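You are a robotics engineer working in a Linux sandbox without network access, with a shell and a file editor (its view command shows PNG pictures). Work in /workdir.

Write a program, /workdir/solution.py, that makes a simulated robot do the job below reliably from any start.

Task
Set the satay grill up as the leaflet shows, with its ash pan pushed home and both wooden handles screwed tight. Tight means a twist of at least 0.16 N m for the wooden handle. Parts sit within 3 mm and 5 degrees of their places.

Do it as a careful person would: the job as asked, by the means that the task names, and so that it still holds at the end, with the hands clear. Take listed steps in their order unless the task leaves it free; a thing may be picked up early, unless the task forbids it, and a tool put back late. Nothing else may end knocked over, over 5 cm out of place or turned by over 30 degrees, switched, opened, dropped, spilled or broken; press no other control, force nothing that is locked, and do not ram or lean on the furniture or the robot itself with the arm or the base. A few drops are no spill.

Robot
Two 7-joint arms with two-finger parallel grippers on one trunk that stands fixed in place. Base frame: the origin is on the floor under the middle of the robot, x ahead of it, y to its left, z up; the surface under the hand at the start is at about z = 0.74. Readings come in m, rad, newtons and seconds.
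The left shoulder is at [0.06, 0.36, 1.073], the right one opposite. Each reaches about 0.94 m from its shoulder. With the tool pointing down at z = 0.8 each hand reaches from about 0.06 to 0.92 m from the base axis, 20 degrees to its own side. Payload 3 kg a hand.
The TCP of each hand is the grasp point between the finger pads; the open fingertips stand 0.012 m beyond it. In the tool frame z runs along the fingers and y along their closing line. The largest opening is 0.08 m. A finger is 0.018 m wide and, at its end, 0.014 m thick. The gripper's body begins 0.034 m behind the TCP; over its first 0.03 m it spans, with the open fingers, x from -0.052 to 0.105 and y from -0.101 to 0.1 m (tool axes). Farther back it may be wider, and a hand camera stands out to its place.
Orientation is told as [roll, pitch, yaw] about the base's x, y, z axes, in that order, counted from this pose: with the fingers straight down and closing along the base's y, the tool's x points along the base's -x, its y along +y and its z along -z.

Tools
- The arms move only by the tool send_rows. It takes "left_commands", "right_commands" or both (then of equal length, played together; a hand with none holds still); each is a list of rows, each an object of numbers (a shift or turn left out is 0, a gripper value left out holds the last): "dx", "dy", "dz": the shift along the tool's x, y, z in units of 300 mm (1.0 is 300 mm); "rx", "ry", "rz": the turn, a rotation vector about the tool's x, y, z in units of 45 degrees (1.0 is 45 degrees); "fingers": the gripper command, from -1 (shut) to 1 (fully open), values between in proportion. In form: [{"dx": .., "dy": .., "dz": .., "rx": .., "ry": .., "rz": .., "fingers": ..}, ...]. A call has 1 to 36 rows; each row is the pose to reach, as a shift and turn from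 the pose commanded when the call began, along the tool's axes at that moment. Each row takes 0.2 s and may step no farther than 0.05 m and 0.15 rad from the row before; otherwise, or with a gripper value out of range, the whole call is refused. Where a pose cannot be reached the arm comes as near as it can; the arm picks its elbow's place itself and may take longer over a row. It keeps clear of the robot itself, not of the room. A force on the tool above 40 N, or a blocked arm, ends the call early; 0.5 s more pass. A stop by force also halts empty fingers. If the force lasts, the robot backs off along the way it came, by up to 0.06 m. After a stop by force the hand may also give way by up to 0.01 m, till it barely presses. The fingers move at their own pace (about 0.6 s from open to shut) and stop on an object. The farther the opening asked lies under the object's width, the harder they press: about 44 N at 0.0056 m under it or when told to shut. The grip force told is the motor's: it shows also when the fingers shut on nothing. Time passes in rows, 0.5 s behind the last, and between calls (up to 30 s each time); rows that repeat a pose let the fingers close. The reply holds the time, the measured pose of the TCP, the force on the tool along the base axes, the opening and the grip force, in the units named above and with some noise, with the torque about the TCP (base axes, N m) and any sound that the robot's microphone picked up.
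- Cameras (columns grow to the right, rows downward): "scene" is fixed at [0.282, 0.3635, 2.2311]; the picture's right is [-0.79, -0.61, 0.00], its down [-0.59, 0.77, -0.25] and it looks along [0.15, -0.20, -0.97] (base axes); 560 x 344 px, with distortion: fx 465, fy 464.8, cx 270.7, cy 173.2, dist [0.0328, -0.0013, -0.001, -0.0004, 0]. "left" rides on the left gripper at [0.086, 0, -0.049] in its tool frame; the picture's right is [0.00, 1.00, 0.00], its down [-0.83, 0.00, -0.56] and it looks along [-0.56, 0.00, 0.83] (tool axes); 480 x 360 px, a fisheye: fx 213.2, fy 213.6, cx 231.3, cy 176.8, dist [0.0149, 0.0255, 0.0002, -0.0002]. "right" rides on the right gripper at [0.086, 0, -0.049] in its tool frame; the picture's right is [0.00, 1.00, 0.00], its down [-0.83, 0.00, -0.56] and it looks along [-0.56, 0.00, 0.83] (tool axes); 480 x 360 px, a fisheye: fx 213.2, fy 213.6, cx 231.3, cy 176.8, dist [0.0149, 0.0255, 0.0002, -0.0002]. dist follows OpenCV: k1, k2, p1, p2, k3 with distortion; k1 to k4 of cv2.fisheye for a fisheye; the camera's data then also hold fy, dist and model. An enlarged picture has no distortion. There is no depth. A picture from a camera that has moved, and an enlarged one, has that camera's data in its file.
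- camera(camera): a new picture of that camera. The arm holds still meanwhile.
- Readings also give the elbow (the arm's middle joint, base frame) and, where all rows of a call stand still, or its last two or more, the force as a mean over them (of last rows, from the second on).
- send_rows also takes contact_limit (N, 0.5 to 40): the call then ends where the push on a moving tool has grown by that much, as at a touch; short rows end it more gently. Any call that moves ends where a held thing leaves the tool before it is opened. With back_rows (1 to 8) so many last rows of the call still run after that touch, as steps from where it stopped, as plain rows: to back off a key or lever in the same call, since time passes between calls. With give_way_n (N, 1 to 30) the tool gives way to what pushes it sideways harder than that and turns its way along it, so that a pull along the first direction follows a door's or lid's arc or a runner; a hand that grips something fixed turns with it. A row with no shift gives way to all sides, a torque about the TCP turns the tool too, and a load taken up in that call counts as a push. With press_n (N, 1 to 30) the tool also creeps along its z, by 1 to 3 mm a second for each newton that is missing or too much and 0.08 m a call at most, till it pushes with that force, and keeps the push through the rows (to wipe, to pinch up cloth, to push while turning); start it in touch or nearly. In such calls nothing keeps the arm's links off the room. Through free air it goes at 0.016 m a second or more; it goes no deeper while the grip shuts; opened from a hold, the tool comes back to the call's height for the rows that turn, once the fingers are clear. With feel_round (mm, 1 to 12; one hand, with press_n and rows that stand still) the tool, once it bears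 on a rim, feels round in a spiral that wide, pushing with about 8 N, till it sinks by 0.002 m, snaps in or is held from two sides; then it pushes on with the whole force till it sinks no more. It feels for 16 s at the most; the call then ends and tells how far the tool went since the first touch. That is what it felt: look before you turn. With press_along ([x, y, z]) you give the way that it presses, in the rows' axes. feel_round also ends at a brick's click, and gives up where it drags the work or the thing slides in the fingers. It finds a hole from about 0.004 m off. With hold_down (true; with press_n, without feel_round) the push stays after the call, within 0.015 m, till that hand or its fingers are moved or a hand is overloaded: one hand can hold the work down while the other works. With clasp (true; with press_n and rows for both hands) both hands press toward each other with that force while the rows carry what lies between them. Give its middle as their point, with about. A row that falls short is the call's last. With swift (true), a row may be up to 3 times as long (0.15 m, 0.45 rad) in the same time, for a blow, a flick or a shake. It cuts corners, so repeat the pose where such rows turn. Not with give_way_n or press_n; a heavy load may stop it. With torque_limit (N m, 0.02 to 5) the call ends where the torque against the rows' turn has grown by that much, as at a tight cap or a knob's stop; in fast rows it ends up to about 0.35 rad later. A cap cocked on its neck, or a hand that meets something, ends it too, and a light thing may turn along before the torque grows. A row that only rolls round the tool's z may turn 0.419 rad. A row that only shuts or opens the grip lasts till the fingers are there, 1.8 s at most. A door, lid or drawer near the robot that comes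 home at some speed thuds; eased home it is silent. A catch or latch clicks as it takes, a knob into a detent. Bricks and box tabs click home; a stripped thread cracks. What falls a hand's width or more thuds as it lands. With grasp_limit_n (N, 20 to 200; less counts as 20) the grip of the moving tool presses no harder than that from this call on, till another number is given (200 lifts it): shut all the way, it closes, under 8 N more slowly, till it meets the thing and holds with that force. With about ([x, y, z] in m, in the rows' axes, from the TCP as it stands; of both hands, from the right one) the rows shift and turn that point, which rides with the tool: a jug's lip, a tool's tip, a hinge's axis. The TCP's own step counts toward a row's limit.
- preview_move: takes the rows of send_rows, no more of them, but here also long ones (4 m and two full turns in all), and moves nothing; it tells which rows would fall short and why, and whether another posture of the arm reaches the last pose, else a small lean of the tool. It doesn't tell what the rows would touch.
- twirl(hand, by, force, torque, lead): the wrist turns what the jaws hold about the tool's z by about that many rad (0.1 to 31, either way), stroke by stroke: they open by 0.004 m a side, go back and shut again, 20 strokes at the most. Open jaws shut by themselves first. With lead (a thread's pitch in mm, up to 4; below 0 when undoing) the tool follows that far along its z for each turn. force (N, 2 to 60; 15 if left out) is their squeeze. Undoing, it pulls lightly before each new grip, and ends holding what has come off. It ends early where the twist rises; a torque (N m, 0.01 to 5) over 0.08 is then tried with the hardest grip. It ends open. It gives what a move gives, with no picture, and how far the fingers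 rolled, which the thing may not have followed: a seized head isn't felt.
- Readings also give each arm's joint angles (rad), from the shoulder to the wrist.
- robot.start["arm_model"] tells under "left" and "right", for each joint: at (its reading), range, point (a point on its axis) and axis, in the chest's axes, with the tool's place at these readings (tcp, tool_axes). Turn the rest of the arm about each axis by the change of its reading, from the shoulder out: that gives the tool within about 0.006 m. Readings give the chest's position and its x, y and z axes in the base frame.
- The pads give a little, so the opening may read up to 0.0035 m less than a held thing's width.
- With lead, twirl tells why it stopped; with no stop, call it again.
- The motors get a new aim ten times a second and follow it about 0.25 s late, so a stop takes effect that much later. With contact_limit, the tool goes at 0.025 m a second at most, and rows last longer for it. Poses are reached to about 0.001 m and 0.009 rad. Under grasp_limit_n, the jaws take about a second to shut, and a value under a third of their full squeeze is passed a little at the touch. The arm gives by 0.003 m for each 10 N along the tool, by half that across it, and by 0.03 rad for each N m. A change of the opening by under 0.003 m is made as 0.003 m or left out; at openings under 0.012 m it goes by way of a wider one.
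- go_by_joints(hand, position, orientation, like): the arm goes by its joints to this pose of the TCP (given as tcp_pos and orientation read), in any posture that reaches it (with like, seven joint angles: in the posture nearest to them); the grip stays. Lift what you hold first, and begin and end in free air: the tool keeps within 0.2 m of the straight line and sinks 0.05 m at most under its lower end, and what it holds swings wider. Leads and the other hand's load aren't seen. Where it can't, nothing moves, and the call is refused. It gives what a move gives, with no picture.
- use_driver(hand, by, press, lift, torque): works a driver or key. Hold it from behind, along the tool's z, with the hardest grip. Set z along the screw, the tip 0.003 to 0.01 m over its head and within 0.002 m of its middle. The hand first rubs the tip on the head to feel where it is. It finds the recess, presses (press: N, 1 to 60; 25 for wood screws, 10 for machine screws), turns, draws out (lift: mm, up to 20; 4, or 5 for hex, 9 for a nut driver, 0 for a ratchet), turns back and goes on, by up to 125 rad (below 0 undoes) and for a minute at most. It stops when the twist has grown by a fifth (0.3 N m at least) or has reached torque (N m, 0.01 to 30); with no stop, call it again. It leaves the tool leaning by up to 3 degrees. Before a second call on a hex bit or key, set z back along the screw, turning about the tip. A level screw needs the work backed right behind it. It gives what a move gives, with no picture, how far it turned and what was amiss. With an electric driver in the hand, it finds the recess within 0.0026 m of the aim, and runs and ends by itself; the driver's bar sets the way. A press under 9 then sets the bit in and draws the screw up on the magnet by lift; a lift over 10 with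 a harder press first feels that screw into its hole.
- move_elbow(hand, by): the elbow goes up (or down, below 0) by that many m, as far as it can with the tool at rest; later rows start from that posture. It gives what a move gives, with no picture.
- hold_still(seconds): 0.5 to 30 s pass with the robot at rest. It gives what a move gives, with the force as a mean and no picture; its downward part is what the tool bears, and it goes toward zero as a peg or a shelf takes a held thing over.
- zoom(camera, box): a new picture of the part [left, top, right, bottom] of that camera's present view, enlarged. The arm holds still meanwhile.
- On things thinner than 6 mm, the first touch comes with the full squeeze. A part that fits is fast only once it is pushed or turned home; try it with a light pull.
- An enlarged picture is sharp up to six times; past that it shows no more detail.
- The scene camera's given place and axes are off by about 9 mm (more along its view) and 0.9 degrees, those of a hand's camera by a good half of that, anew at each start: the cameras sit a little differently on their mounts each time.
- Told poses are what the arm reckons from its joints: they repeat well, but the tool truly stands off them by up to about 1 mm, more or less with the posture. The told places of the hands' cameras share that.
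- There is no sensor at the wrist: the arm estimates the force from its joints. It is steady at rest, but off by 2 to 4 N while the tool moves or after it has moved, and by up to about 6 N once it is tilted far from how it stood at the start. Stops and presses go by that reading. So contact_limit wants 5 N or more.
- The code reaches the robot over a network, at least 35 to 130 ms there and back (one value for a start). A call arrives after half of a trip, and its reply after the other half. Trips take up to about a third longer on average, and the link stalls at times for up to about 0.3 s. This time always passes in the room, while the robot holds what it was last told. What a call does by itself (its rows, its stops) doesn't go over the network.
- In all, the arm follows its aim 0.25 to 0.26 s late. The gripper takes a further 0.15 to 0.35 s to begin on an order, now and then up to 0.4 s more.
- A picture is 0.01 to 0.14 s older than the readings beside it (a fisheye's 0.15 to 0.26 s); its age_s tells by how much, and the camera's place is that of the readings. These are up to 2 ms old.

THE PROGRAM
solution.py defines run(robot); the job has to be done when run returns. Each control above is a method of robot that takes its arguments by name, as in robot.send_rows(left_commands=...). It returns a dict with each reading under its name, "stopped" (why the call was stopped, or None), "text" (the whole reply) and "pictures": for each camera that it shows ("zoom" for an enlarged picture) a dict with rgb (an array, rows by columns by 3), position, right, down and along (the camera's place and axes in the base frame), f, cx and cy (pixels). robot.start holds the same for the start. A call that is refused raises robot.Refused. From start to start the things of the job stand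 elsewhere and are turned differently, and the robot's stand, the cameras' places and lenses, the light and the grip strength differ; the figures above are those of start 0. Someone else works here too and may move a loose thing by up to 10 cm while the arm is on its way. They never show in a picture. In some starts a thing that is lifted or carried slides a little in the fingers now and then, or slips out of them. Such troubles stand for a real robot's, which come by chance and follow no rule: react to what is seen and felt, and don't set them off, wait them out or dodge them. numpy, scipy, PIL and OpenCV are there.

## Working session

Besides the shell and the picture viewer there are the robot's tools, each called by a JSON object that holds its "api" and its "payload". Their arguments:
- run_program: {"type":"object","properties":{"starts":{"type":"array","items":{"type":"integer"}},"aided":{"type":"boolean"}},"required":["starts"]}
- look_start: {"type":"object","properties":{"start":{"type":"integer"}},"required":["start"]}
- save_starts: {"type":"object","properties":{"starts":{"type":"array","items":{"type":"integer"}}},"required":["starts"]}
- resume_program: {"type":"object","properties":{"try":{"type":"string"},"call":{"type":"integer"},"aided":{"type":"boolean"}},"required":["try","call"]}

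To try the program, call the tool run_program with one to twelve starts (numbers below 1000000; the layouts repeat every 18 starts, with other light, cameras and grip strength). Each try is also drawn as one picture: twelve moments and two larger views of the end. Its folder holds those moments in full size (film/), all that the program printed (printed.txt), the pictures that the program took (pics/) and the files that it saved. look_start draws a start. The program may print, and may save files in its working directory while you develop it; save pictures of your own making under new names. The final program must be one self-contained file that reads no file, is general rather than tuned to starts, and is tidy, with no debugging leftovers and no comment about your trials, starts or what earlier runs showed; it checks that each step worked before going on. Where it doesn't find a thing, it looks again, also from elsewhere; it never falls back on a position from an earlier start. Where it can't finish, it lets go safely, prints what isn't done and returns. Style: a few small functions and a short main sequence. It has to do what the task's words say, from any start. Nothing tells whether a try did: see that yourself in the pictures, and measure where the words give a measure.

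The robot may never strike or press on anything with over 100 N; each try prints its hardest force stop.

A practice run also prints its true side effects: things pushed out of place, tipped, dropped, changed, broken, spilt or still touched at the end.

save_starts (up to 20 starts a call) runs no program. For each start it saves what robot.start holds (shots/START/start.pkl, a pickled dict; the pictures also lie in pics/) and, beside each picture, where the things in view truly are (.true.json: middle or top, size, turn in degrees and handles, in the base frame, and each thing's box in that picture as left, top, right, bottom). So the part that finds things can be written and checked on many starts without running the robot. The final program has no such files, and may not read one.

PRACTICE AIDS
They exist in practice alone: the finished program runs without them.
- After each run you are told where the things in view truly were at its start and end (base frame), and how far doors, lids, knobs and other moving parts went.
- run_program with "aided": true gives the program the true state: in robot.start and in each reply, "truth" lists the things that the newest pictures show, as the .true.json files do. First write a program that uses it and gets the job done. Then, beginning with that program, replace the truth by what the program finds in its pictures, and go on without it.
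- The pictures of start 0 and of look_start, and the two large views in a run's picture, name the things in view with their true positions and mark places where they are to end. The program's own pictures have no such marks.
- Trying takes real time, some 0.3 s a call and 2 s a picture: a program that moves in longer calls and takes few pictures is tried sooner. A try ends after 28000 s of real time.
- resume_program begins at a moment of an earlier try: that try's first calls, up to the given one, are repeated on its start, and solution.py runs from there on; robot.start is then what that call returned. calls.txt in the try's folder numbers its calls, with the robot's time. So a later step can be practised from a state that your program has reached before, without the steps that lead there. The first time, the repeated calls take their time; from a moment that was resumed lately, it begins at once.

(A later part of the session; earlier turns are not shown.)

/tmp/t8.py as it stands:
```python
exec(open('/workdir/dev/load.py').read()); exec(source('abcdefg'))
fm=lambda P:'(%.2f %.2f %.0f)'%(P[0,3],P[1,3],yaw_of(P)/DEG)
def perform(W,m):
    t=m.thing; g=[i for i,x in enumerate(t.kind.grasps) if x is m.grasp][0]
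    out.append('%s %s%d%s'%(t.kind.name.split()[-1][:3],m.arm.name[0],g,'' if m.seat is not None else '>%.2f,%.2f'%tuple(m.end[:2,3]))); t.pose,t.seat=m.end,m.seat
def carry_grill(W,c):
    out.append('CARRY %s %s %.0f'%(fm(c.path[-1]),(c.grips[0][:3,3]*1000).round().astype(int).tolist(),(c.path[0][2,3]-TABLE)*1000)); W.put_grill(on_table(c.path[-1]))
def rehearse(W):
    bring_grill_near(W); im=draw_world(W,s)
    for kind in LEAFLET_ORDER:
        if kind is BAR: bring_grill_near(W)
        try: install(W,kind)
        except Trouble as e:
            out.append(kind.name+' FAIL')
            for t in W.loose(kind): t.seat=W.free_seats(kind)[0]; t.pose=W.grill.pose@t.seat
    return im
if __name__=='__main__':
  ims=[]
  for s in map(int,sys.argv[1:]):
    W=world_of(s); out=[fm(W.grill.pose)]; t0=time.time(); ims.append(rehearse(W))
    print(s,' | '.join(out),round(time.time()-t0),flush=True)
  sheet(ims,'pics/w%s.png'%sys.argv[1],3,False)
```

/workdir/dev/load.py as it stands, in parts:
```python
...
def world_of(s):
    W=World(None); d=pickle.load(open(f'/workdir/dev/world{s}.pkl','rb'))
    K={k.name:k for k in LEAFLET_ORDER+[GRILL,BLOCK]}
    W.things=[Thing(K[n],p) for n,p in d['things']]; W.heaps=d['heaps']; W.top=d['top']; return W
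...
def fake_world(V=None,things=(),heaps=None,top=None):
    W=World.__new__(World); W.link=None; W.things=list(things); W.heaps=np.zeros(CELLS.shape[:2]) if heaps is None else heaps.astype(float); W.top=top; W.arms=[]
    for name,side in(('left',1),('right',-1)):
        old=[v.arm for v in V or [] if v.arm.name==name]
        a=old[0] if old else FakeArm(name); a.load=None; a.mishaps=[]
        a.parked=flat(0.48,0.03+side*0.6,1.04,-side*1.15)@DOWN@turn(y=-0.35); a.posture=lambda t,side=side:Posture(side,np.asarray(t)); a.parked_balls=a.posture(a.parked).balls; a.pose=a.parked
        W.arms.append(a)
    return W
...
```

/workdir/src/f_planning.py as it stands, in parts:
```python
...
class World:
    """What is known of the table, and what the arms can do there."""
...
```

```bash
cd /workdir && python - <<'EOF'
p='dev/load.py'; s=open(p).read()
s=s.replace("W=World(None); d=pickle.load","W=fake_world(); d=pickle.load")
open(p,'w').write(s)
EOF
(OMP_NUM_THREADS=1 python /tmp/t8.py 0 2 5 7 > /tmp/t8a.txt 2>&1 & OMP_NUM_THREADS=1 python /tmp/t8.py 8 10 11 14 > /tmp/t8b.txt 2>&1; wait); cat /tmp/t8a.txt /tmp/t8b.txt | cut -c1-420
```

```text
0 (0.71 0.10 -90) | han r6>0.50,-0.35 | han r0 | han r2>0.63,-0.04 | han l0 | pan l1 | gra l0 | log l4 | log l4 | CARRY (0.64 0.15 -100) [-90, 50, 100] 15 | bar r22 | bar l9 | shi l7 | pot r1 | lid r1 24
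2 (0.82 0.16 -96) | CARRY (0.76 0.14 -90) [-138, 0, 100] 15 | han r7>0.67,0.00 | han l0 | han r1>0.67,0.00 | han r0 | pan l1 | gra l0 | log l4 | log l4 | CARRY (0.74 0.17 -100) [-90, 50, 100] 15 | bar r10 | bar r13>0.50,0.15 | bar l22 | shi l7 | pot l1 | lid r1 20
5 (0.82 0.04 -97) | pan l0>0.55,0.05 | CARRY (0.71 0.04 -90) [-138, 0, 103] 15 | han r7>0.62,-0.10 | han r0 | han r6>0.55,-0.10 | han l0 | pan l0 | gra l0 | log l4 | log l1 | bar r22 | bar r4 | shi l4 | pot r0 | lid r1 17
7 (0.72 0.12 89) | CARRY (0.62 0.02 -180) [90, -50, 100] 35 | CARRY (0.70 0.11 -100) [-90, -50, 100] 35 | han r8>0.58,-0.01 | han r0 | han r6>0.58,-0.01 | han l0 | pan r1 | gra l0 | log l4 | log l3 | bar r22 | bar l4 | shi l7 | pot r1 | lid r1 16
8 (0.70 0.17 87) | CARRY (0.59 -0.10 -0) [90, 50, 100] 60 | CARRY (0.74 0.17 -100) [-90, 50, 100] 35 | han r7>0.63,0.05 | han l0 | han r7>0.63,0.05 | han l0 | pan r1 | gra l0 | log l4 | log l4 | bar l22 | bar r22>0.45,0.10 | bar l22 | shi l7 | pot l1 | lid r1 19
10 (0.82 0.04 84) | pan r0>0.70,-0.50 | log l4>0.60,0.55 | CARRY (0.68 0.02 90) [138, 0, 103] 15 | CARRY (0.68 0.02 0) [90, 50, 100] 15 | CARRY (0.70 0.05 -100) [-70, 50, 103] 15 | han r6>0.60,-0.50 | han r0 | han r4>0.60,-0.47 | han r6>0.58,-0.07 | han l0 | pan r1 | gra l1 | log l4 | log l4 | bar r22 | bar r13 | shi l7 | pot r0 | lid r1 23
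11 (0.76 0.11 86) | CARRY (0.65 0.05 -180) [90, -50, 100] 35 | CARRY (0.73 0.11 -90) [-90, -50, 100] 35 | han r6>0.55,-0.30 | han r0 | han r10>0.56,-0.33 | han r6>0.55,-0.10 | han l0 | pan l1 | gra l1 | log l4 | log l1 | bar r13 | bar l4 | shi l7 | pot r0 | lid r1 14
14 (0.71 0.03 -92) | han r6>0.45,-0.40 | han r0 | han r2>0.61,-0.11 | han l0 | pan r1 | gra l0 | log l4 | log l4 | bar r22 | bar r13 | shi l6 | pot r1 | lid r1 14
```

{"api": "run_program", "payload": {"starts": [72,73,75,76,78,81,84,85,86,87,88,89], "aided": true}}

```text
start 72: the program ran to its end; ended at 1127 s after 394 calls; force stops 0; side effects: none; picture: runs/023_start72/film.png
truly, at the start (base frame, m): satay grill middle [0.686, 0.1, 0.798], turned -90.0 degrees; ash pan middle [0.508, 0.099, 0.752], turned -84.0 degrees; fire grate middle [0.668, 0.404, 0.757], turned 1.0 degrees; charcoal log middle [0.488, 0.344, 0.757], turned -89.0 degrees; skewer bar middle [0.828, 0.066, 0.749], turned 89.0 degrees; charcoal log middle [0.559, 0.283, 0.757], turned -106.0 degrees; skewer bar middle [0.676, -0.196, 0.749], turned -173.0 degrees; wind shield middle [0.618, 0.548, 0.788], turned -23.0 degrees; basting pot middle [0.504, -0.063, 0.764], turned -172.0 degrees; basting pot lid middle [0.482, -0.29, 0.755], turned 123.0 degrees; wooden handle middle [0.649, -0.412, 0.756], turned -153.0 degrees; wooden handle middle [0.665, -0.328, 0.756], turned -154.0 degrees; slotted block middle [0.618, 0.548, 0.753], turned -113.0 degrees; grill leaflet middle [0.999, 0.167, 0.873], turned -90.0 degrees
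truly, at the end (base frame, m): satay grill middle [0.685, 0.1, 0.798], turned -90.0 degrees; ash pan middle [0.695, 0.101, 0.786], turned -90.0 degrees; fire grate middle [0.715, 0.101, 0.818], turned -90.0 degrees; charcoal log middle [0.715, 0.17, 0.822], turned -91.0 degrees; skewer bar middle [0.828, 0.066, 0.749], turned 89.0 degrees; charcoal log middle [0.559, 0.283, 0.757], turned -106.0 degrees; skewer bar middle [0.676, -0.196, 0.749], turned -173.0 degrees; wind shield middle [0.618, 0.548, 0.788], turned -23.0 degrees; basting pot middle [0.504, -0.063, 0.764], turned -172.0 degrees; basting pot lid middle [0.482, -0.29, 0.755], turned 123.0 degrees; wooden handle middle [0.714, 0.297, 0.847], turned -31.0 degrees; wooden handle middle [0.715, -0.097, 0.847], turned -39.0 degrees; slotted block middle [0.618, 0.548, 0.753], turned -113.0 degrees
test drop of wooden handle
test drop of charcoal log
a charcoal log was not found
a charcoal log was not found
a charcoal log was not found
a charcoal log was not found
e RuntimeError('enough')
                                                                           ^^^^^^^^^^^^^^^^^^^^^^^^^^^^
RuntimeError: enough

start 73: the program ran to its end; ended at 1330 s after 639 calls; force stops 0; side effects: none; picture: runs/023_start73/film.png
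truly, at the start (base frame, m): satay grill middle [0.673, 0.057, 0.798], turned -91.0 degrees; ash pan middle [0.49, 0.062, 0.752], turned -91.0 degrees; fire grate middle [0.687, 0.353, 0.757], turned 2.0 degrees; charcoal log middle [0.44, 0.264, 0.757], turned -54.0 degrees; skewer bar middle [0.603, -0.211, 0.749], turned 174.0 degrees; charcoal log middle [0.525, 0.232, 0.757], turned -95.0 degrees; skewer bar middle [0.634, -0.295, 0.749], turned 10.0 degrees; wind shield middle [0.563, 0.495, 0.788], turned -35.0 degrees; basting pot middle [0.598, -0.409, 0.764], turned -162.0 degrees; basting pot lid middle [0.48, -0.393, 0.755], turned 54.0 degrees; wooden handle middle [0.52, -0.132, 0.756], turned -51.0 degrees; wooden handle middle [0.757, -0.426, 0.756], turned -169.0 degrees; grill leaflet middle [0.941, 0.044, 0.873], turned -91.0 degrees; slotted block middle [0.563, 0.495, 0.753], turned -125.0 degrees
truly, at the end (base frame, m): satay grill middle [0.666, 0.014, 0.798], turned -80.0 degrees; ash pan middle [0.479, 0.065, 0.752], turned -60.0 degrees; fire grate middle [0.687, 0.353, 0.757], turned 2.0 degrees; charcoal log middle [0.44, 0.264, 0.757], turned -54.0 degrees; skewer bar middle [0.603, -0.211, 0.749], turned 174.0 degrees; charcoal log middle [0.525, 0.232, 0.757], turned -95.0 degrees; skewer bar middle [0.634, -0.295, 0.749], turned 10.0 degrees; wind shield middle [0.563, 0.495, 0.788], turned -35.0 degrees; basting pot middle [0.598, -0.409, 0.764], turned -162.0 degrees; basting pot lid middle [0.48, -0.393, 0.755], turned 54.0 degrees; wooden handle middle [0.651, -0.072, 0.756], turned -11.0 degrees; wooden handle middle [0.729, -0.175, 0.847], turned -103.0 degrees
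test drop of wooden handle
test drop of ash pan
no way was found to fit the wooden handle
a wind shield was not found
a wind shield was not found
no way was found to fit the wooden handle
e RuntimeError('enough')
                                                                           ^^^^^^^^^^^^^^^^^^^^^^^^^^^^
RuntimeError: enough

start 75: the program ran to its end; ended at 1824 s after 778 calls; force stops 0; side effects: none; picture: runs/023_start75/film.png
truly, at the start (base frame, m): satay grill middle [0.702, 0.014, 0.798], turned -89.0 degrees; ash pan middle [0.463, 0.04, 0.752], turned -95.0 degrees; fire grate middle [0.592, 0.361, 0.757], turned -4.0 degrees; charcoal log middle [0.412, 0.304, 0.757], turned -98.0 degrees; skewer bar middle [0.662, -0.44, 0.749], turned 57.0 degrees; charcoal log middle [0.529, 0.226, 0.757], turned -98.0 degrees; skewer bar middle [0.57, -0.234, 0.749], turned 0.0 degrees; wind shield middle [0.685, 0.502, 0.788], turned -33.0 degrees; basting pot middle [0.452, -0.138, 0.764], turned -132.0 degrees; basting pot lid middle [0.501, -0.459, 0.755], turned 103.0 degrees; wooden handle middle [0.77, -0.266, 0.756], turned 110.0 degrees; wooden handle middle [0.442, -0.376, 0.756], turned -3.0 degrees; grill leaflet middle [0.931, 0.14, 0.873], turned -96.0 degrees
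truly, at the end (base frame, m): satay grill middle [0.666, 0.039, 0.798], turned -100.0 degrees; ash pan middle [0.675, 0.038, 0.786], turned -100.0 degrees; fire grate middle [0.694, 0.035, 0.818], turned 80.0 degrees; charcoal log middle [0.682, -0.035, 0.822], turned -100.0 degrees; skewer bar middle [0.665, 0.039, 0.85], turned 80.0 degrees; charcoal log middle [0.708, 0.104, 0.822], turned 80.0 degrees; skewer bar middle [0.724, 0.028, 0.85], turned 80.0 degrees; wind shield middle [0.685, 0.502, 0.788], turned -33.0 degrees; basting pot middle [0.463, -0.131, 0.764], turned -112.0 degrees; basting pot lid middle [0.501, -0.459, 0.755], turned 103.0 degrees; wooden handle middle [0.729, 0.228, 0.847], turned -178.0 degrees; wooden handle middle [0.66, -0.16, 0.847], turned -87.0 degrees; slotted block middle [0.685, 0.502, 0.753], turned -123.0 degrees
the wooden handle is no longer where it was
test drop of wooden handle
the right hand did not get where it was sent (stopped in row 3 (right hand): the arm was blocked (arm near the robot's body); the commanded pose is now the measured one)
test drop of ash pan
test drop of fire grate
test drop of charcoal log
the charcoal log did not go into its place
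test drop of skewer bar
test drop of basting pot
e RuntimeError('enough')
                                                                           ^^^^^^^^^^^^^^^^^^^^^^^^^^^^
RuntimeError: enough

start 76: the program ran to its end; ended at 1129 s after 410 calls; force stops 0; side effects: none; picture: runs/023_start76/film.png
truly, at the start (base frame, m): satay grill middle [0.747, 0.127, 0.798], turned -88.0 degrees; ash pan middle [0.511, 0.152, 0.752], turned -90.0 degrees; fire grate middle [0.691, 0.462, 0.757], turned 5.0 degrees; charcoal log middle [0.499, 0.391, 0.757], turned -74.0 degrees; skewer bar middle [0.657, -0.122, 0.749], turned -2.0 degrees; charcoal log middle [0.594, 0.318, 0.757], turned -79.0 degrees; skewer bar middle [0.653, -0.203, 0.749], turned -9.0 degrees; wind shield middle [0.682, 0.604, 0.788], turned -17.0 degrees; basting pot middle [0.534, -0.039, 0.764], turned -150.0 degrees; basting pot lid middle [0.613, -0.285, 0.755], turned -111.0 degrees; wooden handle middle [0.505, -0.355, 0.756], turned -22.0 degrees; wooden handle middle [0.739, -0.294, 0.756], turned 176.0 degrees
truly, at the end (base frame, m): satay grill middle [0.711, 0.155, 0.798], turned -90.0 degrees; ash pan middle [0.72, 0.156, 0.786], turned -90.0 degrees; fire grate middle [0.74, 0.155, 0.818], turned -90.0 degrees; charcoal log middle [0.739, 0.227, 0.822], turned -90.0 degrees; skewer bar middle [0.657, -0.122, 0.749], turned -2.0 degrees; charcoal log middle [0.594, 0.318, 0.757], turned -79.0 degrees; skewer bar middle [0.653, -0.204, 0.749], turned -8.0 degrees; wind shield middle [0.682, 0.604, 0.788], turned -17.0 degrees; basting pot middle [0.534, -0.039, 0.764], turned -150.0 degrees; basting pot lid middle [0.613, -0.285, 0.755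], turned -111.0 degrees; wooden handle middle [0.74, 0.352, 0.847], turned -168.0 degrees; wooden handle middle [0.74, -0.042, 0.847], turned -2.0 degrees; slotted block middle [0.682, 0.604, 0.753], turned -107.0 degrees
the right hand did not get where it was sent (stopped in row 24 (right hand): the held thing left the tool; the commanded pose is now the measured one)
test drop of wooden handle
test drop of charcoal log
a charcoal log was not found
a charcoal log was not found
a charcoal log was not found
e RuntimeError('enough')
                                                                           ^^^^^^^^^^^^^^^^^^^^^^^^^^^^
RuntimeError: enough

start 78: the program ran to its end; ended at 526 s after 172 calls; force stops 0; side effects: grill grip1 on the floor; picture: runs/023_start78/film.png
truly, at the start (base frame, m): satay grill middle [0.681, 0.049, 0.798], turned -95.0 degrees; ash pan middle [0.484, 0.035, 0.752], turned -92.0 degrees; fire grate middle [0.615, 0.367, 0.757], turned 2.0 degrees; charcoal log middle [0.438, 0.235, 0.757], turned -92.0 degrees; skewer bar middle [0.585, -0.215, 0.749], turned 0.0 degrees; charcoal log middle [0.519, 0.232, 0.757], turned -66.0 degrees; skewer bar middle [0.607, -0.281, 0.749], turned -174.0 degrees; wind shield middle [0.521, 0.494, 0.788], turned 24.0 degrees; basting pot middle [0.517, -0.114, 0.764], turned -81.0 degrees; basting pot lid middle [0.45, -0.438, 0.755], turned -51.0 degrees; wooden handle middle [0.568, -0.375, 0.756], turned -76.0 degrees; wooden handle middle [0.629, -0.431, 0.756], turned 109.0 degrees; grill leaflet middle [0.933, 0.039, 0.873], turned -90.0 degrees
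truly, at the end (base frame, m): satay grill middle [0.681, 0.049, 0.798], turned -95.0 degrees; ash pan middle [0.484, 0.035, 0.752], turned -92.0 degrees; fire grate middle [0.615, 0.367, 0.757], turned 2.0 degrees; charcoal log middle [0.438, 0.235, 0.757], turned -92.0 degrees; skewer bar middle [0.585, -0.215, 0.749], turned 0.0 degrees; charcoal log middle [0.519, 0.232, 0.757], turned -66.0 degrees; skewer bar middle [0.607, -0.281, 0.749], turned -174.0 degrees; wind shield middle [0.521, 0.494, 0.788], turned 24.0 degrees; basting pot middle [0.517, -0.114, 0.764], turned -81.0 degrees; basting pot lid middle [0.45, -0.438, 0.755], turned -51.0 degrees; wooden handle middle [0.568, -0.375, 0.756], turned -76.0 degrees; slotted block middle [0.521, 0.494, 0.753], turned -66.0 degrees
test drop of wooden handle
a wooden handle was not found
a wooden handle was not found
a wooden handle was not found
a wooden handle was not found
e RuntimeError('enough')
                                                                           ^^^^^^^^^^^^^^^^^^^^^^^^^^^^
RuntimeError: enough

start 81: the program ran to its end; ended at 1072 s after 377 calls; force stops 0; side effects: none; picture: runs/023_start81/film.png
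truly, at the start (base frame, m): satay grill middle [0.633, 0.063, 0.798], turned -98.0 degrees; ash pan middle [0.405, 0.027, 0.752], turned -92.0 degrees; fire grate middle [0.532, 0.369, 0.757], turned 3.0 degrees; charcoal log middle [0.398, 0.21, 0.757], turned -80.0 degrees; skewer bar middle [0.538, -0.212, 0.749], turned -1.0 degrees; charcoal log middle [0.475, 0.235, 0.757], turned -94.0 degrees; skewer bar middle [0.541, -0.418, 0.749], turned 174.0 degrees; wind shield middle [0.464, 0.48, 0.788], turned -11.0 degrees; basting pot middle [0.389, -0.132, 0.764], turned -141.0 degrees; basting pot lid middle [0.48, -0.271, 0.755], turned 108.0 degrees; wooden handle middle [0.679, -0.262, 0.756], turned -48.0 degrees; wooden handle middle [0.578, -0.33, 0.756], turned 44.0 degrees; grill leaflet middle [0.898, 0.1, 0.873], turned -90.0 degrees; satay tray middle [0.87, -0.4, 0.751], turned -93.0 degrees
truly, at the end (base frame, m): satay grill middle [0.632, 0.063, 0.798], turned -98.0 degrees; ash pan middle [0.642, 0.063, 0.786], turned -98.0 degrees; fire grate middle [0.661, 0.059, 0.818], turned 82.0 degrees; charcoal log middle [0.669, 0.129, 0.822], turned -98.0 degrees; skewer bar middle [0.538, -0.212, 0.749], turned -1.0 degrees; charcoal log middle [0.475, 0.235, 0.757], turned -94.0 degrees; skewer bar middle [0.541, -0.418, 0.749], turned 174.0 degrees; wind shield middle [0.464, 0.48, 0.788], turned -11.0 degrees; basting pot middle [0.389, -0.132, 0.764], turned -141.0 degrees; basting pot lid middle [0.48, -0.271, 0.755], turned 108.0 degrees; wooden handle middle [0.687, 0.254, 0.847], turned -2.0 degrees; wooden handle middle [0.636, -0.136, 0.847], turned -63.0 degrees; slotted block middle [0.464, 0.48, 0.753], turned -101.0 degrees
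test drop of fire grate
test drop of charcoal log
a charcoal log was not found
a charcoal log was not found
a charcoal log was not found
a charcoal log was not found
e RuntimeError('enough')
                                                                           ^^^^^^^^^^^^^^^^^^^^^^^^^^^^
RuntimeError: enough

start 84: the program ran to its end; ended at 1630 s after 662 calls; force stops 0; side effects: none; picture: runs/023_start84/film.png
truly, at the start (base frame, m): satay grill middle [0.676, 0.174, 0.798], turned -90.0 degrees; ash pan middle [0.478, 0.159, 0.752], turned -83.0 degrees; fire grate middle [0.601, 0.468, 0.757], turned -1.0 degrees; charcoal log middle [0.429, 0.36, 0.757], turned 21.0 degrees; skewer bar middle [0.743, -0.095, 0.749], turned 3.0 degrees; charcoal log middle [0.526, 0.348, 0.757], turned -88.0 degrees; skewer bar middle [0.561, -0.166, 0.749], turned -1.0 degrees; wind shield middle [0.526, 0.584, 0.788], turned -20.0 degrees; basting pot middle [0.47, -0.035, 0.764], turned -68.0 degrees; basting pot lid middle [0.595, -0.26, 0.755], turned 175.0 degrees; wooden handle middle [0.674, -0.23, 0.756], turned 106.0 degrees; wooden handle middle [0.497, -0.311, 0.756], turned -33.0 degrees; grill leaflet middle [0.915, 0.26, 0.873], turned -83.0 degrees
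truly, at the end (base frame, m): satay grill middle [0.682, 0.19, 0.798], turned -100.0 degrees; ash pan middle [0.692, 0.189, 0.786], turned -100.0 degrees; fire grate middle [0.712, 0.185, 0.818], turned -100.0 degrees; charcoal log middle [0.723, 0.255, 0.822], turned -100.0 degrees; skewer bar middle [0.74, 0.178, 0.85], turned 80.0 degrees; charcoal log middle [0.699, 0.116, 0.822], turned -100.0 degrees; skewer bar middle [0.681, 0.187, 0.85], turned 80.0 degrees; wind shield middle [0.526, 0.584, 0.788], turned -20.0 degrees; basting pot middle [0.546, 0.062, 0.766], turned 109.0 degrees; basting pot lid middle [0.595, -0.26, 0.755], turned 175.0 degrees; wooden handle middle [0.746, 0.379, 0.847], turned -91.0 degrees; wooden handle middle [0.675, -0.009, 0.847], turned 107.0 degrees; slotted block middle [0.526, 0.584, 0.753], turned -110.0 degrees
test drop of wooden handle
test drop of ash pan
test drop of charcoal log
test drop of basting pot
no way was found to fit the basting pot
no way was found to fit the basting pot
no way was found to fit the basting pot
no way was found to fit the basting pot
e RuntimeError('enough')
                                                                           ^^^^^^^^^^^^^^^^^^^^^^^^^^^^
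RuntimeError: enough

start 85: the program ran to its end; ended at 1229 s after 483 calls; force stops 0; side effects: none; picture: runs/023_start85/film.png
truly, at the start (base frame, m): satay grill middle [0.71, 0.112, 0.798], turned -96.0 degrees; ash pan middle [0.523, 0.103, 0.752], turned -89.0 degrees; fire grate middle [0.636, 0.422, 0.757], turned -2.0 degrees; charcoal log middle [0.486, 0.304, 0.757], turned -64.0 degrees; skewer bar middle [0.618, -0.173, 0.749], turned 6.0 degrees; charcoal log middle [0.57, 0.29, 0.757], turned -93.0 degrees; skewer bar middle [0.685, -0.235, 0.749], turned 180.0 degrees; wind shield middle [0.639, 0.547, 0.788], turned -24.0 degrees; basting pot middle [0.511, -0.079, 0.764], turned -116.0 degrees; basting pot lid middle [0.576, -0.312, 0.755], turned -82.0 degrees; wooden handle middle [0.763, -0.367, 0.756], turned 66.0 degrees; wooden handle middle [0.484, -0.299, 0.756], turned -44.0 degrees
truly, at the end (base frame, m): satay grill middle [0.712, 0.1, 0.798], turned -100.0 degrees; ash pan middle [0.722, 0.098, 0.786], turned -100.0 degrees; fire grate middle [0.741, 0.095, 0.818], turned -100.0 degrees; charcoal log middle [0.729, 0.025, 0.822], turned -100.0 degrees; skewer bar middle [0.644, -0.113, 0.773], turned -15.0 degrees; charcoal log middle [0.753, 0.164, 0.822], turned -100.0 degrees; skewer bar middle [0.711, 0.1, 0.85], turned -100.0 degrees; wind shield middle [0.639, 0.547, 0.788], turned -24.0 degrees; basting pot middle [0.499, -0.076, 0.764], turned -112.0 degrees; basting pot lid middle [0.576, -0.312, 0.755], turned -82.0 degrees; wooden handle middle [0.707, -0.099, 0.847], turned -62.0 degrees; wooden handle middle [0.775, 0.289, 0.847], turned -159.0 degrees; slotted block middle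 [0.639, 0.547, 0.753], turned -114.0 degrees
the wooden handle is no longer where it was
test drop of charcoal log
test drop of skewer bar
no way was found to fit the skewer bar
no way was found to fit the skewer bar
no way was found to fit the skewer bar
e RuntimeError('enough')
                                                                           ^^^^^^^^^^^^^^^^^^^^^^^^^^^^
RuntimeError: enough

start 86: the program ran to its end; ended at 1749 s after 735 calls; force stops 0; side effects: none; picture: runs/023_start86/film.png
truly, at the start (base frame, m): satay grill middle [0.678, 0.028, 0.798], turned -92.0 degrees; ash pan middle [0.482, -0.016, 0.752], turned -104.0 degrees; fire grate middle [0.596, 0.32, 0.757], turned 0.0 degrees; charcoal log middle [0.418, 0.185, 0.757], turned -89.0 degrees; skewer bar middle [0.579, -0.27, 0.749], turned 4.0 degrees; charcoal log middle [0.413, 0.359, 0.757], turned 82.0 degrees; skewer bar middle [0.596, -0.341, 0.749], turned 3.0 degrees; wind shield middle [0.679, 0.454, 0.788], turned -4.0 degrees; basting pot middle [0.498, -0.205, 0.764], turned 0.0 degrees; basting pot lid middle [0.536, -0.406, 0.755], turned -103.0 degrees; wooden handle middle [0.438, -0.432, 0.756], turned 147.0 degrees; wooden handle middle [0.675, -0.481, 0.756], turned -128.0 degrees
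truly, at the end (base frame, m): satay grill middle [0.697, -0.075, 0.798], turned -80.0 degrees; ash pan middle [0.706, -0.073, 0.786], turned -80.0 degrees; fire grate middle [0.725, -0.07, 0.818], turned -80.0 degrees; charcoal log middle [0.737, -0.141, 0.822], turned -80.0 degrees; skewer bar middle [0.755, -0.063, 0.85], turned -80.0 degrees; charcoal log middle [0.714, -0.001, 0.822], turned -80.0 degrees; skewer bar middle [0.696, -0.075, 0.85], turned 100.0 degrees; wind shield middle [0.691, 0.256, 0.742], turned -23.0 degrees; basting pot middle [0.662, -0.22, 0.822], turned 52.0 degrees; basting pot lid middle [0.663, -0.22, 0.854], turned -25.0 degrees; wooden handle middle [0.758, -0.264, 0.847], turned -82.0 degrees; wooden handle middle [0.692, 0.124, 0.847], turned -137.0 degrees; slotted block middle [0.679, 0.454, 0.753], turned -94.0 degrees
test drop of ash pan
test drop of fire grate
the charcoal log is no longer where it was
test drop of charcoal log
test drop of skewer bar
test drop of basting pot
test drop of pot lid
test drop of wind shield
the skewer bar has left its place
e RuntimeError('enough')
                                                                           ^^^^^^^^^^^^^^^^^^^^^^^^^^^^
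RuntimeError: enough

start 87: the program ran to its end; ended at 1598 s after 614 calls; force stops 0; side effects: none; picture: runs/023_start87/film.png
truly, at the start (base frame, m): satay grill middle [0.714, 0.1, 0.798], turned -88.0 degrees; ash pan middle [0.521, 0.095, 0.752], turned -86.0 degrees; fire grate middle [0.598, 0.409, 0.757], turned 1.0 degrees; charcoal log middle [0.481, 0.277, 0.757], turned -85.0 degrees; skewer bar middle [0.595, -0.189, 0.749], turned 3.0 degrees; charcoal log middle [0.559, 0.28, 0.757], turned -103.0 degrees; skewer bar middle [0.739, -0.372, 0.749], turned -106.0 degrees; wind shield middle [0.714, 0.548, 0.788], turned -13.0 degrees; basting pot middle [0.465, -0.121, 0.764], turned 8.0 degrees; basting pot lid middle [0.564, -0.385, 0.755], turned -179.0 degrees; wooden handle middle [0.602, -0.288, 0.756], turned 147.0 degrees; wooden handle middle [0.441, -0.336, 0.756], turned -136.0 degrees
truly, at the end (base frame, m): satay grill middle [0.741, 0.216, 0.798], turned -90.0 degrees; ash pan middle [0.75, 0.216, 0.786], turned -90.0 degrees; fire grate middle [0.772, 0.217, 0.818], turned -90.0 degrees; charcoal log middle [0.772, 0.287, 0.822], turned -90.0 degrees; skewer bar middle [0.74, 0.215, 0.85], turned 90.0 degrees; charcoal log middle [0.771, 0.146, 0.822], turned 90.0 degrees; skewer bar middle [0.671, -0.3, 0.749], turned -76.0 degrees; wind shield middle [0.714, 0.548, 0.788], turned -13.0 degrees; basting pot middle [0.465, -0.121, 0.764], turned 8.0 degrees; basting pot lid middle [0.564, -0.385, 0.755], turned -179.0 degrees; wooden handle middle [0.771, 0.019, 0.847], turned -166.0 degrees; wooden handle middle [0.771, 0.413, 0.847], turned -134.0 degrees; satay tray middle [0.97, -0.35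, 0.751], turned -93.0 degrees; slotted block middle [0.714, 0.548, 0.753], turned -103.0 degrees; grill leaflet middle [0.94, 0.035, 0.873], turned -92.0 degrees
test drop of wooden handle
the wooden handle could not be put down
the left hand did not get where it was sent (stopped in row 4 (left hand): the held thing left the tool; the commanded pose is now the measured one)
test drop of fire grate
test drop of charcoal log
the right hand did not get where it was sent (stopped in row 6 (right hand): the held thing left the tool; the commanded pose is now the measured one)
test drop of skewer bar
the right hand did not get where it was sent (stopped in row 4 (right hand): the held thing left the tool; the commanded pose is now the measured one)
e RuntimeError('enough')
                                                                           ^^^^^^^^^^^^^^^^^^^^^^^^^^^^
RuntimeError: enough

start 88: the program ran to its end; ended at 1577 s after 621 calls; force stops 0; side effects: none; picture: runs/023_start88/film.png
truly, at the start (base frame, m): satay grill middle [0.636, 0.05, 0.798], turned -90.0 degrees; ash pan middle [0.471, 0.027, 0.752], turned -84.0 degrees; fire grate middle [0.566, 0.367, 0.757], turned 2.0 degrees; charcoal log middle [0.43, 0.233, 0.757], turned -102.0 degrees; skewer bar middle [0.586, -0.235, 0.749], turned 0.0 degrees; charcoal log middle [0.52, 0.242, 0.757], turned -84.0 degrees; skewer bar middle [0.585, -0.275, 0.749], turned 0.0 degrees; wind shield middle [0.65, 0.494, 0.788], turned 11.0 degrees; basting pot middle [0.632, -0.418, 0.764], turned 104.0 degrees; basting pot lid middle [0.503, -0.35, 0.755], turned -127.0 degrees; wooden handle middle [0.584, -0.341, 0.756], turned -88.0 degrees; wooden handle middle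 [0.771, -0.054, 0.756], turned 8.0 degrees
truly, at the end (base frame, m): satay grill middle [0.576, 0.035, 0.798], turned -90.0 degrees; ash pan middle [0.586, 0.035, 0.786], turned -90.0 degrees; fire grate middle [0.605, 0.035, 0.818], turned -90.0 degrees; charcoal log middle [0.605, -0.036, 0.822], turned -90.0 degrees; skewer bar middle [0.636, 0.035, 0.85], turned 90.0 degrees; charcoal log middle [0.605, 0.107, 0.822], turned -90.0 degrees; skewer bar middle [0.576, 0.037, 0.85], turned 90.0 degrees; wind shield middle [0.65, 0.494, 0.788], turned 11.0 degrees; basting pot middle [0.518, -0.103, 0.822], turned -164.0 degrees; basting pot lid middle [0.518, -0.103, 0.854], turned -73.0 degrees; wooden handle middle [0.606, -0.162, 0.847], turned -7.0 degrees; wooden handle middle [0.605, 0.232, 0.847], turned 57.0 degrees; slotted block middle [0.65, 0.494, 0.753], turned -79.0 degrees
the wooden handle is no longer where it was
the left hand did not get where it was sent (stopped in row 6 (left hand): the held thing left the tool; the commanded pose is now the measured one)
test drop of charcoal log
test drop of skewer bar
no way was found to fit the skewer bar
test drop of basting pot
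test drop of pot lid
a pot lid was not found
e RuntimeError('enough')
                                                                           ^^^^^^^^^^^^^^^^^^^^^^^^^^^^
RuntimeError: enough

start 89: the program ran to its end; ended at 1740 s after 706 calls; force stops 0; side effects: grill bar0 was dropped, not set down; grill log1 was dropped, not set down; grill shield was dropped, not set down; grill pot was dropped, not set down; picture: runs/023_start89/film.png
truly, at the start (base frame, m): satay grill middle [0.586, 0.2, 0.798], turned -90.0 degrees; ash pan middle [0.419, 0.165, 0.752], turned -89.0 degrees; fire grate middle [0.509, 0.521, 0.757], turned 2.0 degrees; charcoal log middle [0.408, 0.369, 0.757], turned 87.0 degrees; skewer bar middle [0.558, -0.074, 0.749], turned -5.0 degrees; charcoal log middle [0.471, 0.401, 0.757], turned -88.0 degrees; skewer bar middle [0.363, -0.271, 0.749], turned 88.0 degrees; wind shield middle [0.48, 0.641, 0.788], turned -9.0 degrees; basting pot middle [0.711, -0.161, 0.764], turned 126.0 degrees; basting pot lid middle [0.575, -0.315, 0.755], turned -94.0 degrees; wooden handle middle [0.519, -0.16, 0.756], turned -42.0 degrees; wooden handle middle [0.715, 0.172, 0.756], turned 25.0 degrees; grill leaflet middle [0.893, 0.208, 0.873], turned -87.0 degrees
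truly, at the end (base frame, m): satay grill middle [0.636, 0.214, 0.798], turned -90.0 degrees; ash pan middle [0.646, 0.214, 0.786], turned -90.0 degrees; fire grate middle [0.666, 0.214, 0.818], turned -90.0 degrees; charcoal log middle [0.666, 0.285, 0.822], turned 90.0 degrees; skewer bar middle [0.636, 0.215, 0.85], turned -90.0 degrees; charcoal log middle [0.666, 0.144, 0.822], turned 90.0 degrees; skewer bar middle [0.696, 0.214, 0.85], turned 90.0 degrees; wind shield middle [0.76, 0.301, 0.742], turned -89.0 degrees; basting pot middle [0.578, 0.077, 0.822], turned 9.0 degrees; basting pot lid middle [0.578, 0.077, 0.854], turned -73.0 degrees; wooden handle middle [0.666, 0.411, 0.847], turned -98.0 degrees; wooden handle middle [0.666, 0.017, 0.847], turned 165.0 degrees; slotted block middle [0.48, 0.641, 0.753], turned -99.0 degrees
test drop of wooden handle
test drop of charcoal log
test drop of skewer bar
test drop of basting pot
test drop of pot lid
test drop of wind shield
a wind shield was not found
a wind shield was not found
e RuntimeError('enough')
                                                                           ^^^^^^^^^^^^^^^^^^^^^^^^^^^^
RuntimeError: enough
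```

```bash
cd /workdir && for s in 72 73 75 76 78 81 84 85 86 87 88 89; do echo "== $s $(head -1 runs/023_start$s/log.txt | cut -c1-40) $(tail -1 runs/023_start$s/log.txt)"; grep "DROPPED\|anywhere\|TROUBLE in \(pick\|fit_in\|put\|carry\|insp\)" runs/023_start$s/log.txt | grep -v "test drop" | sed 's/wooden //; s/charcoal //; s/skewer //; s/basting //; s/, /,/g; s/did not get where it was sent//' | cut -c1-150; done
```

```text
== 72 [0 0s] START 19:57:32 vm 2 /workdir/runs [394 1127s] END 21:10:21 cpu 272
[60 166s] DROPPED handle row 8 of 14 in grill [246.0,-44.0,115.0]
[261 718s] DROPPED log row 15 of 16 in grill [-71.0,-1.0,135.0]
[296 798s]   anywhere log NOT FOUND
[327 896s]   anywhere log NOT FOUND
[359 995s]   anywhere log NOT FOUND
[390 1093s]   anywhere log NOT FOUND
== 73 [0 0s] START 19:56:57 vm 2 /workdir/runs [639 1330s] END 21:25:56 cpu 412
[61 163s] DROPPED handle row 10 of 29 in grill [127.0,-161.0,108.0]
[98 250s]   anywhere bar at [0.632,-0.293,0.749] in grill [297.0,-115.0,9.0] err [-1.5,1.5,-0.4] tilt 0/17.3 yaw 10.0/10.1
[152 441s] DROPPED ash pan row 3 of 5 in grill [-65.0,-204.0,41.0]
[186 521s]   anywhere handle at [0.65,-0.07,0.755] in grill [81.0,-59.0,15.0] err [-1.3,1.5,-1.0] tilt 90/92.6 yaw -11.0/-101.5
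[186 521s]   anywhere wind shield at [0.564,0.503,0.788] in grill [-499.0,-46.0,48.0] err [1.2,8.5,0.3] tilt 0/11.7 yaw -35.0/144.8
[393 858s]   anywhere handle at [0.65,-0.071,0.755] in grill [81.0,-59.0,15.0] err [-1.2,0.8,-1.4] tilt 90/91.1 yaw -11.0/82.3
[393 858s]   anywhere wind shield NOT FOUND
[425 958s]   anywhere handle at [0.65,-0.071,0.755] in grill [81.0,-59.0,15.0] err [-1.2,0.9,-1.2] tilt 90/89.9 yaw -11.0/1.9
[425 958s]   anywhere wind shield NOT FOUND
[457 1058s]   anywhere handle at [0.65,-0.071,0.755] in grill [81.0,-59.0,15.0] err [-0.9,1.2,-1.4] tilt 90/91.4 yaw -11.0/65.4
[457 1058s]   anywhere wind shield at [0.56,0.51,0.788] in grill [-507.0,-49.0,48.0] err [-3.2,15.4,-0.4] tilt 0/15.7 yaw -35.0/144.7
== 75 [0 0s] START 19:57:35 vm 2 /workdir/runs [778 1824s] END 21:47:02 cpu 500
[54 151s] TROUBLE in pick the handle is no longer where it was
[101 280s] DROPPED handle row 21 of 25 in grill [138.0,-88.0,152.0]
[136 360s]   anywhere handle at [0.539,-0.045,0.761] in grill [49.0,-185.0,21.0] err [-0.2,1.0,-0.0] tilt 106/106.9 yaw -50.0/139.2
[149 411s] TROUBLE in put_aside the right hand  (stopped in row 3 (right hand): the arm was blocked (arm near the robot's body); the commanded pose is
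[189 498s]   anywhere pot lid at [0.502,-0.459,0.754] in grill [451.0,-288.0,14.0] err [1.3,-0.3,-1.4] tilt 0/1.2 yaw 103.0/-137.5
[189 498s]   anywhere handle at [0.539,-0.045,0.761] in grill [49.0,-185.0,21.0] err [0.1,0.7,-0.1] tilt 106/106.3 yaw -50.0/140.5
[303 875s] DROPPED ash pan row 4 of 8 in grill [-1.0,-125.0,51.0]
[338 955s]   anywhere log at [0.411,0.303,0.757] in grill [-314.0,-262.0,17.0] err [-0.8,-0.7,0.5] tilt 0/1.0 yaw -98.0/-97.7
[375 1042s] DROPPED fire grate row 14 of 25 in grill [-122.0,-28.0,181.0]
[463 1235s] DROPPED log row 9 of 18 in grill [-139.0,-148.0,151.0]
[579 1427s] TROUBLE in fit_in the log did not go into its place
[701 1662s] DROPPED bar row 15 of 20 in grill [22.0,22.0,149.0]
[736 1740s]   anywhere bar at [0.694,-0.038,0.858] in grill [72.0,12.0,118.0] err [0.1,0.2,-0.3] tilt 9/4.8 yaw 58.0/58.4
[774 1820s] DROPPED pot row 13 of 45 in grill [202.0,-194.0,125.0]
== 76 [0 0s] START 19:56:15 vm 2 /workdir/runs [410 1129s] END 21:10:41 cpu 335
[62 166s] TROUBLE in put_aside the right hand  (stopped in row 24 (right hand): the held thing left the tool; the commanded pose is now the measured o
[99 248s]   anywhere handle at [0.635,-0.145,0.76] in grill [301.0,-105.0,20.0] err [0.8,0.5,-0.1] tilt 105/105.9 yaw 154.0/100.0
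[110 297s] DROPPED handle row 12 of 21 in grill [240.0,-59.0,126.0]
[145 377s]   anywhere handle at [0.634,-0.145,0.76] in grill [301.0,-105.0,20.0] err [0.2,0.3,-0.1] tilt 105/104.0 yaw 154.0/100.7
[308 821s] DROPPED log row 14 of 16 in grill [-70.0,-0.0,133.0]
[342 898s]   anywhere log NOT FOUND
[374 996s]   anywhere log NOT FOUND
[406 1096s]   anywhere log NOT FOUND
== 78 [0 0s] START 19:56:14 vm 2 /workdir/runs [172 526s] END 20:32:21 cpu 326
[39 118s] DROPPED handle row 18 of 20 in grill [419.0,-223.0,56.0]
[74 200s]   anywhere handle NOT FOUND
[105 297s]   anywhere handle NOT FOUND
[136 394s]   anywhere handle NOT FOUND
[168 492s]   anywhere handle NOT FOUND
== 81 [0 0s] START 19:56:55 vm 2 /workdir/runs [377 1072s] END 21:06:15 cpu 269
[170 493s] DROPPED fire grate row 17 of 24 in grill [-37.0,-21.0,180.0]
[208 578s]   anywhere fire grate at [0.628,0.133,0.868] in grill [-69.0,-43.0,128.0] err [-1.2,0.2,-0.7] tilt 4/4.1 yaw -72.0/107.8
[244 663s] DROPPED log row 13 of 16 in grill [-71.0,0.0,154.0]
[278 740s]   anywhere log NOT FOUND
[310 839s]   anywhere log NOT FOUND
[342 940s]   anywhere log NOT FOUND
[373 1038s]   anywhere log NOT FOUND
== 84 [0 0s] START 19:56:56 vm 2 /workdir/runs [662 1630s] END 21:35:45 cpu 359
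[57 154s] DROPPED handle row 12 of 16 in grill [196.0,-1.0,132.0]
[236 668s] DROPPED ash pan row 4 of 10 in grill [19.0,-151.0,103.0]
[365 928s] DROPPED log row 4 of 17 in grill [-117.0,-277.0,153.0]
[529 1224s] DROPPED pot row 15 of 27 in grill [182.0,-128.0,124.0]
[563 1301s]   anywhere pot at [0.547,0.063,0.766] in grill [149.0,-140.0,26.0] err [0.8,1.4,-0.4] tilt 90/87.9 yaw 109.0/-170.4
[595 1400s]   anywhere pot at [0.547,0.063,0.766] in grill [149.0,-140.0,26.0] err [0.5,1.2,-0.5] tilt 90/88.1 yaw 109.0/14.1
[626 1498s]   anywhere pot at [0.547,0.063,0.765] in grill [149.0,-140.0,25.0] err [0.7,1.0,-0.5] tilt 90/88.6 yaw 109.0/-173.1
[658 1597s]   anywhere pot at [0.547,0.063,0.766] in grill [150.0,-140.0,26.0] err [0.9,1.2,-0.4] tilt 90/88.1 yaw 109.0/7.9
== 85 [0 0s] START 19:56:55 vm 2 /workdir/runs [483 1229s] END 21:18:09 cpu 338
[31 106s] TROUBLE in pick the handle is no longer where it was
[223 629s] DROPPED log row 9 of 15 in grill [-91.0,-61.0,152.0]
[356 882s] DROPPED bar row 9 of 25 in grill [190.0,-52.0,174.0]
[390 960s]   anywhere pot at [0.499,-0.076,0.766] in grill [210.0,-209.0,26.0] err [0.0,0.5,1.7] tilt 0/0.8 yaw -112.0/4.0
[390 960s]   anywhere bar at [1.104,-0.37,0.721] in grill [396.0,438.0,-19.0] err [418.9,-134.7,-27.8] tilt 0/5.6 yaw 180.0/86.4
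[448 1097s]   anywhere pot at [0.499,-0.076,0.765] in grill [210.0,-209.0,25.0] err [-0.1,0.2,1.0] tilt 0/178.7 yaw -112.0/-9.4
[448 1097s]   anywhere bar at [1.089,-0.369,0.728] in grill [398.0,423.0,-12.0] err [445.3,-255.9,-45.3] tilt 9/44.2 yaw -15.0/86.0
[479 1196s]   anywhere pot at [0.499,-0.075,0.766] in grill [209.0,-209.0,26.0] err [0.3,0.7,1.5] tilt 0/177.4 yaw -112.0/-142.9
[479 1196s]   anywhere bar at [1.085,-0.362,0.73] in grill [392.0,417.0,-10.0] err [440.6,-248.9,-43.5] tilt 9/36.2 yaw -15.0/85.8
== 86 [0 0s] START 19:56:15 vm 2 /workdir/runs [735 1749s] END 21:39:14 cpu 343
[134 421s] DROPPED ash pan row 7 of 9 in grill [-0.0,-125.0,49.0]
[202 582s] DROPPED fire grate row 12 of 22 in grill [-103.0,-44.0,181.0]
[281 765s] TROUBLE in pick the log is no longer where it was
[327 883s] DROPPED log row 11 of 15 in grill [-72.0,-1.0,134.0]
[486 1186s] DROPPED bar row 22 of 23 in grill [-1.0,30.0,134.0]
[520 1262s]   anywhere bar at [0.755,-0.064,0.855] in grill [-0.0,30.0,115.0] err [-0.4,0.6,5.3] tilt 0/3.0 yaw 100.0/99.6
[561 1348s] DROPPED pot row 15 of 17 in grill [138.0,-88.0,107.0]
[594 1422s]   anywhere pot at [0.662,-0.222,0.823] in grill [139.0,-89.0,83.0] err [-0.4,-0.1,1.2] tilt 0/5.1 yaw 61.0/19.2
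[627 1494s] DROPPED pot lid row 9 of 14 in grill [159.0,-107.0,132.0]
[697 1640s] DROPPED wind shield row 8 of 21 in grill [-310.0,51.0,180.0]
[731 1716s]   anywhere wind shield at [0.689,0.256,0.744] in grill [-327.0,20.0,4.0] err [-2.1,0.1,2.3] tilt 90/88.2 yaw -23.0/-23.1
== 87 [0 0s] START 19:57:32 vm 2 /workdir/runs [614 1598s] END 21:35:10 cpu 361
[61 165s] DROPPED handle row 13 of 14 in grill [197.0,-0.0,130.0]
[94 240s]   anywhere handle at [0.749,-0.097,0.848] in grill [197.0,0.0,108.0] err [-0.7,-0.5,-1.5] tilt 0/0.9 yaw -176.0/-163.3
[136 414s] TROUBLE in put_aside the handle could not be put down
[227 705s] TROUBLE in fit_in the left hand  (stopped in row 4 (left hand): the held thing left the tool; the commanded pose is now the measured one)
[296 869s] DROPPED fire grate row 14 of 23 in grill [-83.0,-37.0,179.0]
[331 947s]   anywhere bar at [0.739,-0.373,0.747] in grill [472.0,-12.0,7.0] err [-0.0,-1.0,-1.6] tilt 0/2.6 yaw -106.0/74.4
[385 1070s] DROPPED log row 9 of 14 in grill [-81.0,-29.0,153.0]
[520 1346s] TROUBLE in pick the right hand  (stopped in row 6 (right hand): the held thing left the tool; the commanded pose is now the measured one)
[566 1472s] DROPPED bar row 8 of 38 in grill [483.0,-91.0,99.0]
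[610 1592s] TROUBLE in put_aside the right hand  (stopped in row 4 (right hand): the held thing left the tool; the commanded pose is now the measured 
== 88 [0 0s] START 19:56:15 vm 2 /workdir/runs [621 1577s] END 21:31:48 cpu 325
[52 155s] TROUBLE in pick the handle is no longer where it was
[250 702s] TROUBLE in pick the left hand  (stopped in row 6 (left hand): the held thing left the tool; the commanded pose is now the measured one)
[321 870s] DROPPED log row 5 of 8 in grill [-166.0,-153.0,52.0]
[413 1058s] DROPPED bar row 10 of 23 in grill [132.0,13.0,173.0]
[447 1136s]   anywhere bar at [1.057,-0.441,0.718] in grill [475.0,452.0,-22.0] err [480.8,-477.6,-131.6] tilt 0/37.3 yaw 90.0/85.1
[515 1321s] DROPPED pot row 22 of 35 in grill [227.0,-55.0,149.0]
[580 1463s] DROPPED pot lid row 14 of 15 in grill [138.0,-88.0,132.0]
[617 1546s]   anywhere pot lid NOT FOUND
== 89 [0 0s] START 19:57:36 vm 2 /workdir/runs [706 1740s] END 21:41:01 cpu 305
[63 173s] DROPPED handle row 23 of 41 in grill [204.0,-51.0,151.0]
[290 780s] DROPPED log row 7 of 17 in grill [-108.0,-79.0,154.0]
[386 999s] DROPPED bar row 5 of 22 in grill [249.0,-98.0,173.0]
[481 1194s] DROPPED pot row 9 of 36 in grill [325.0,17.0,173.0]
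[555 1359s] DROPPED pot lid row 7 of 24 in grill [422.0,-88.0,126.0]
[633 1523s] DROPPED wind shield row 17 of 22 in grill [-0.0,56.0,206.0]
[670 1607s]   anywhere wind shield NOT FOUND
[702 1708s]   anywhere wind shield NOT FOUND
```

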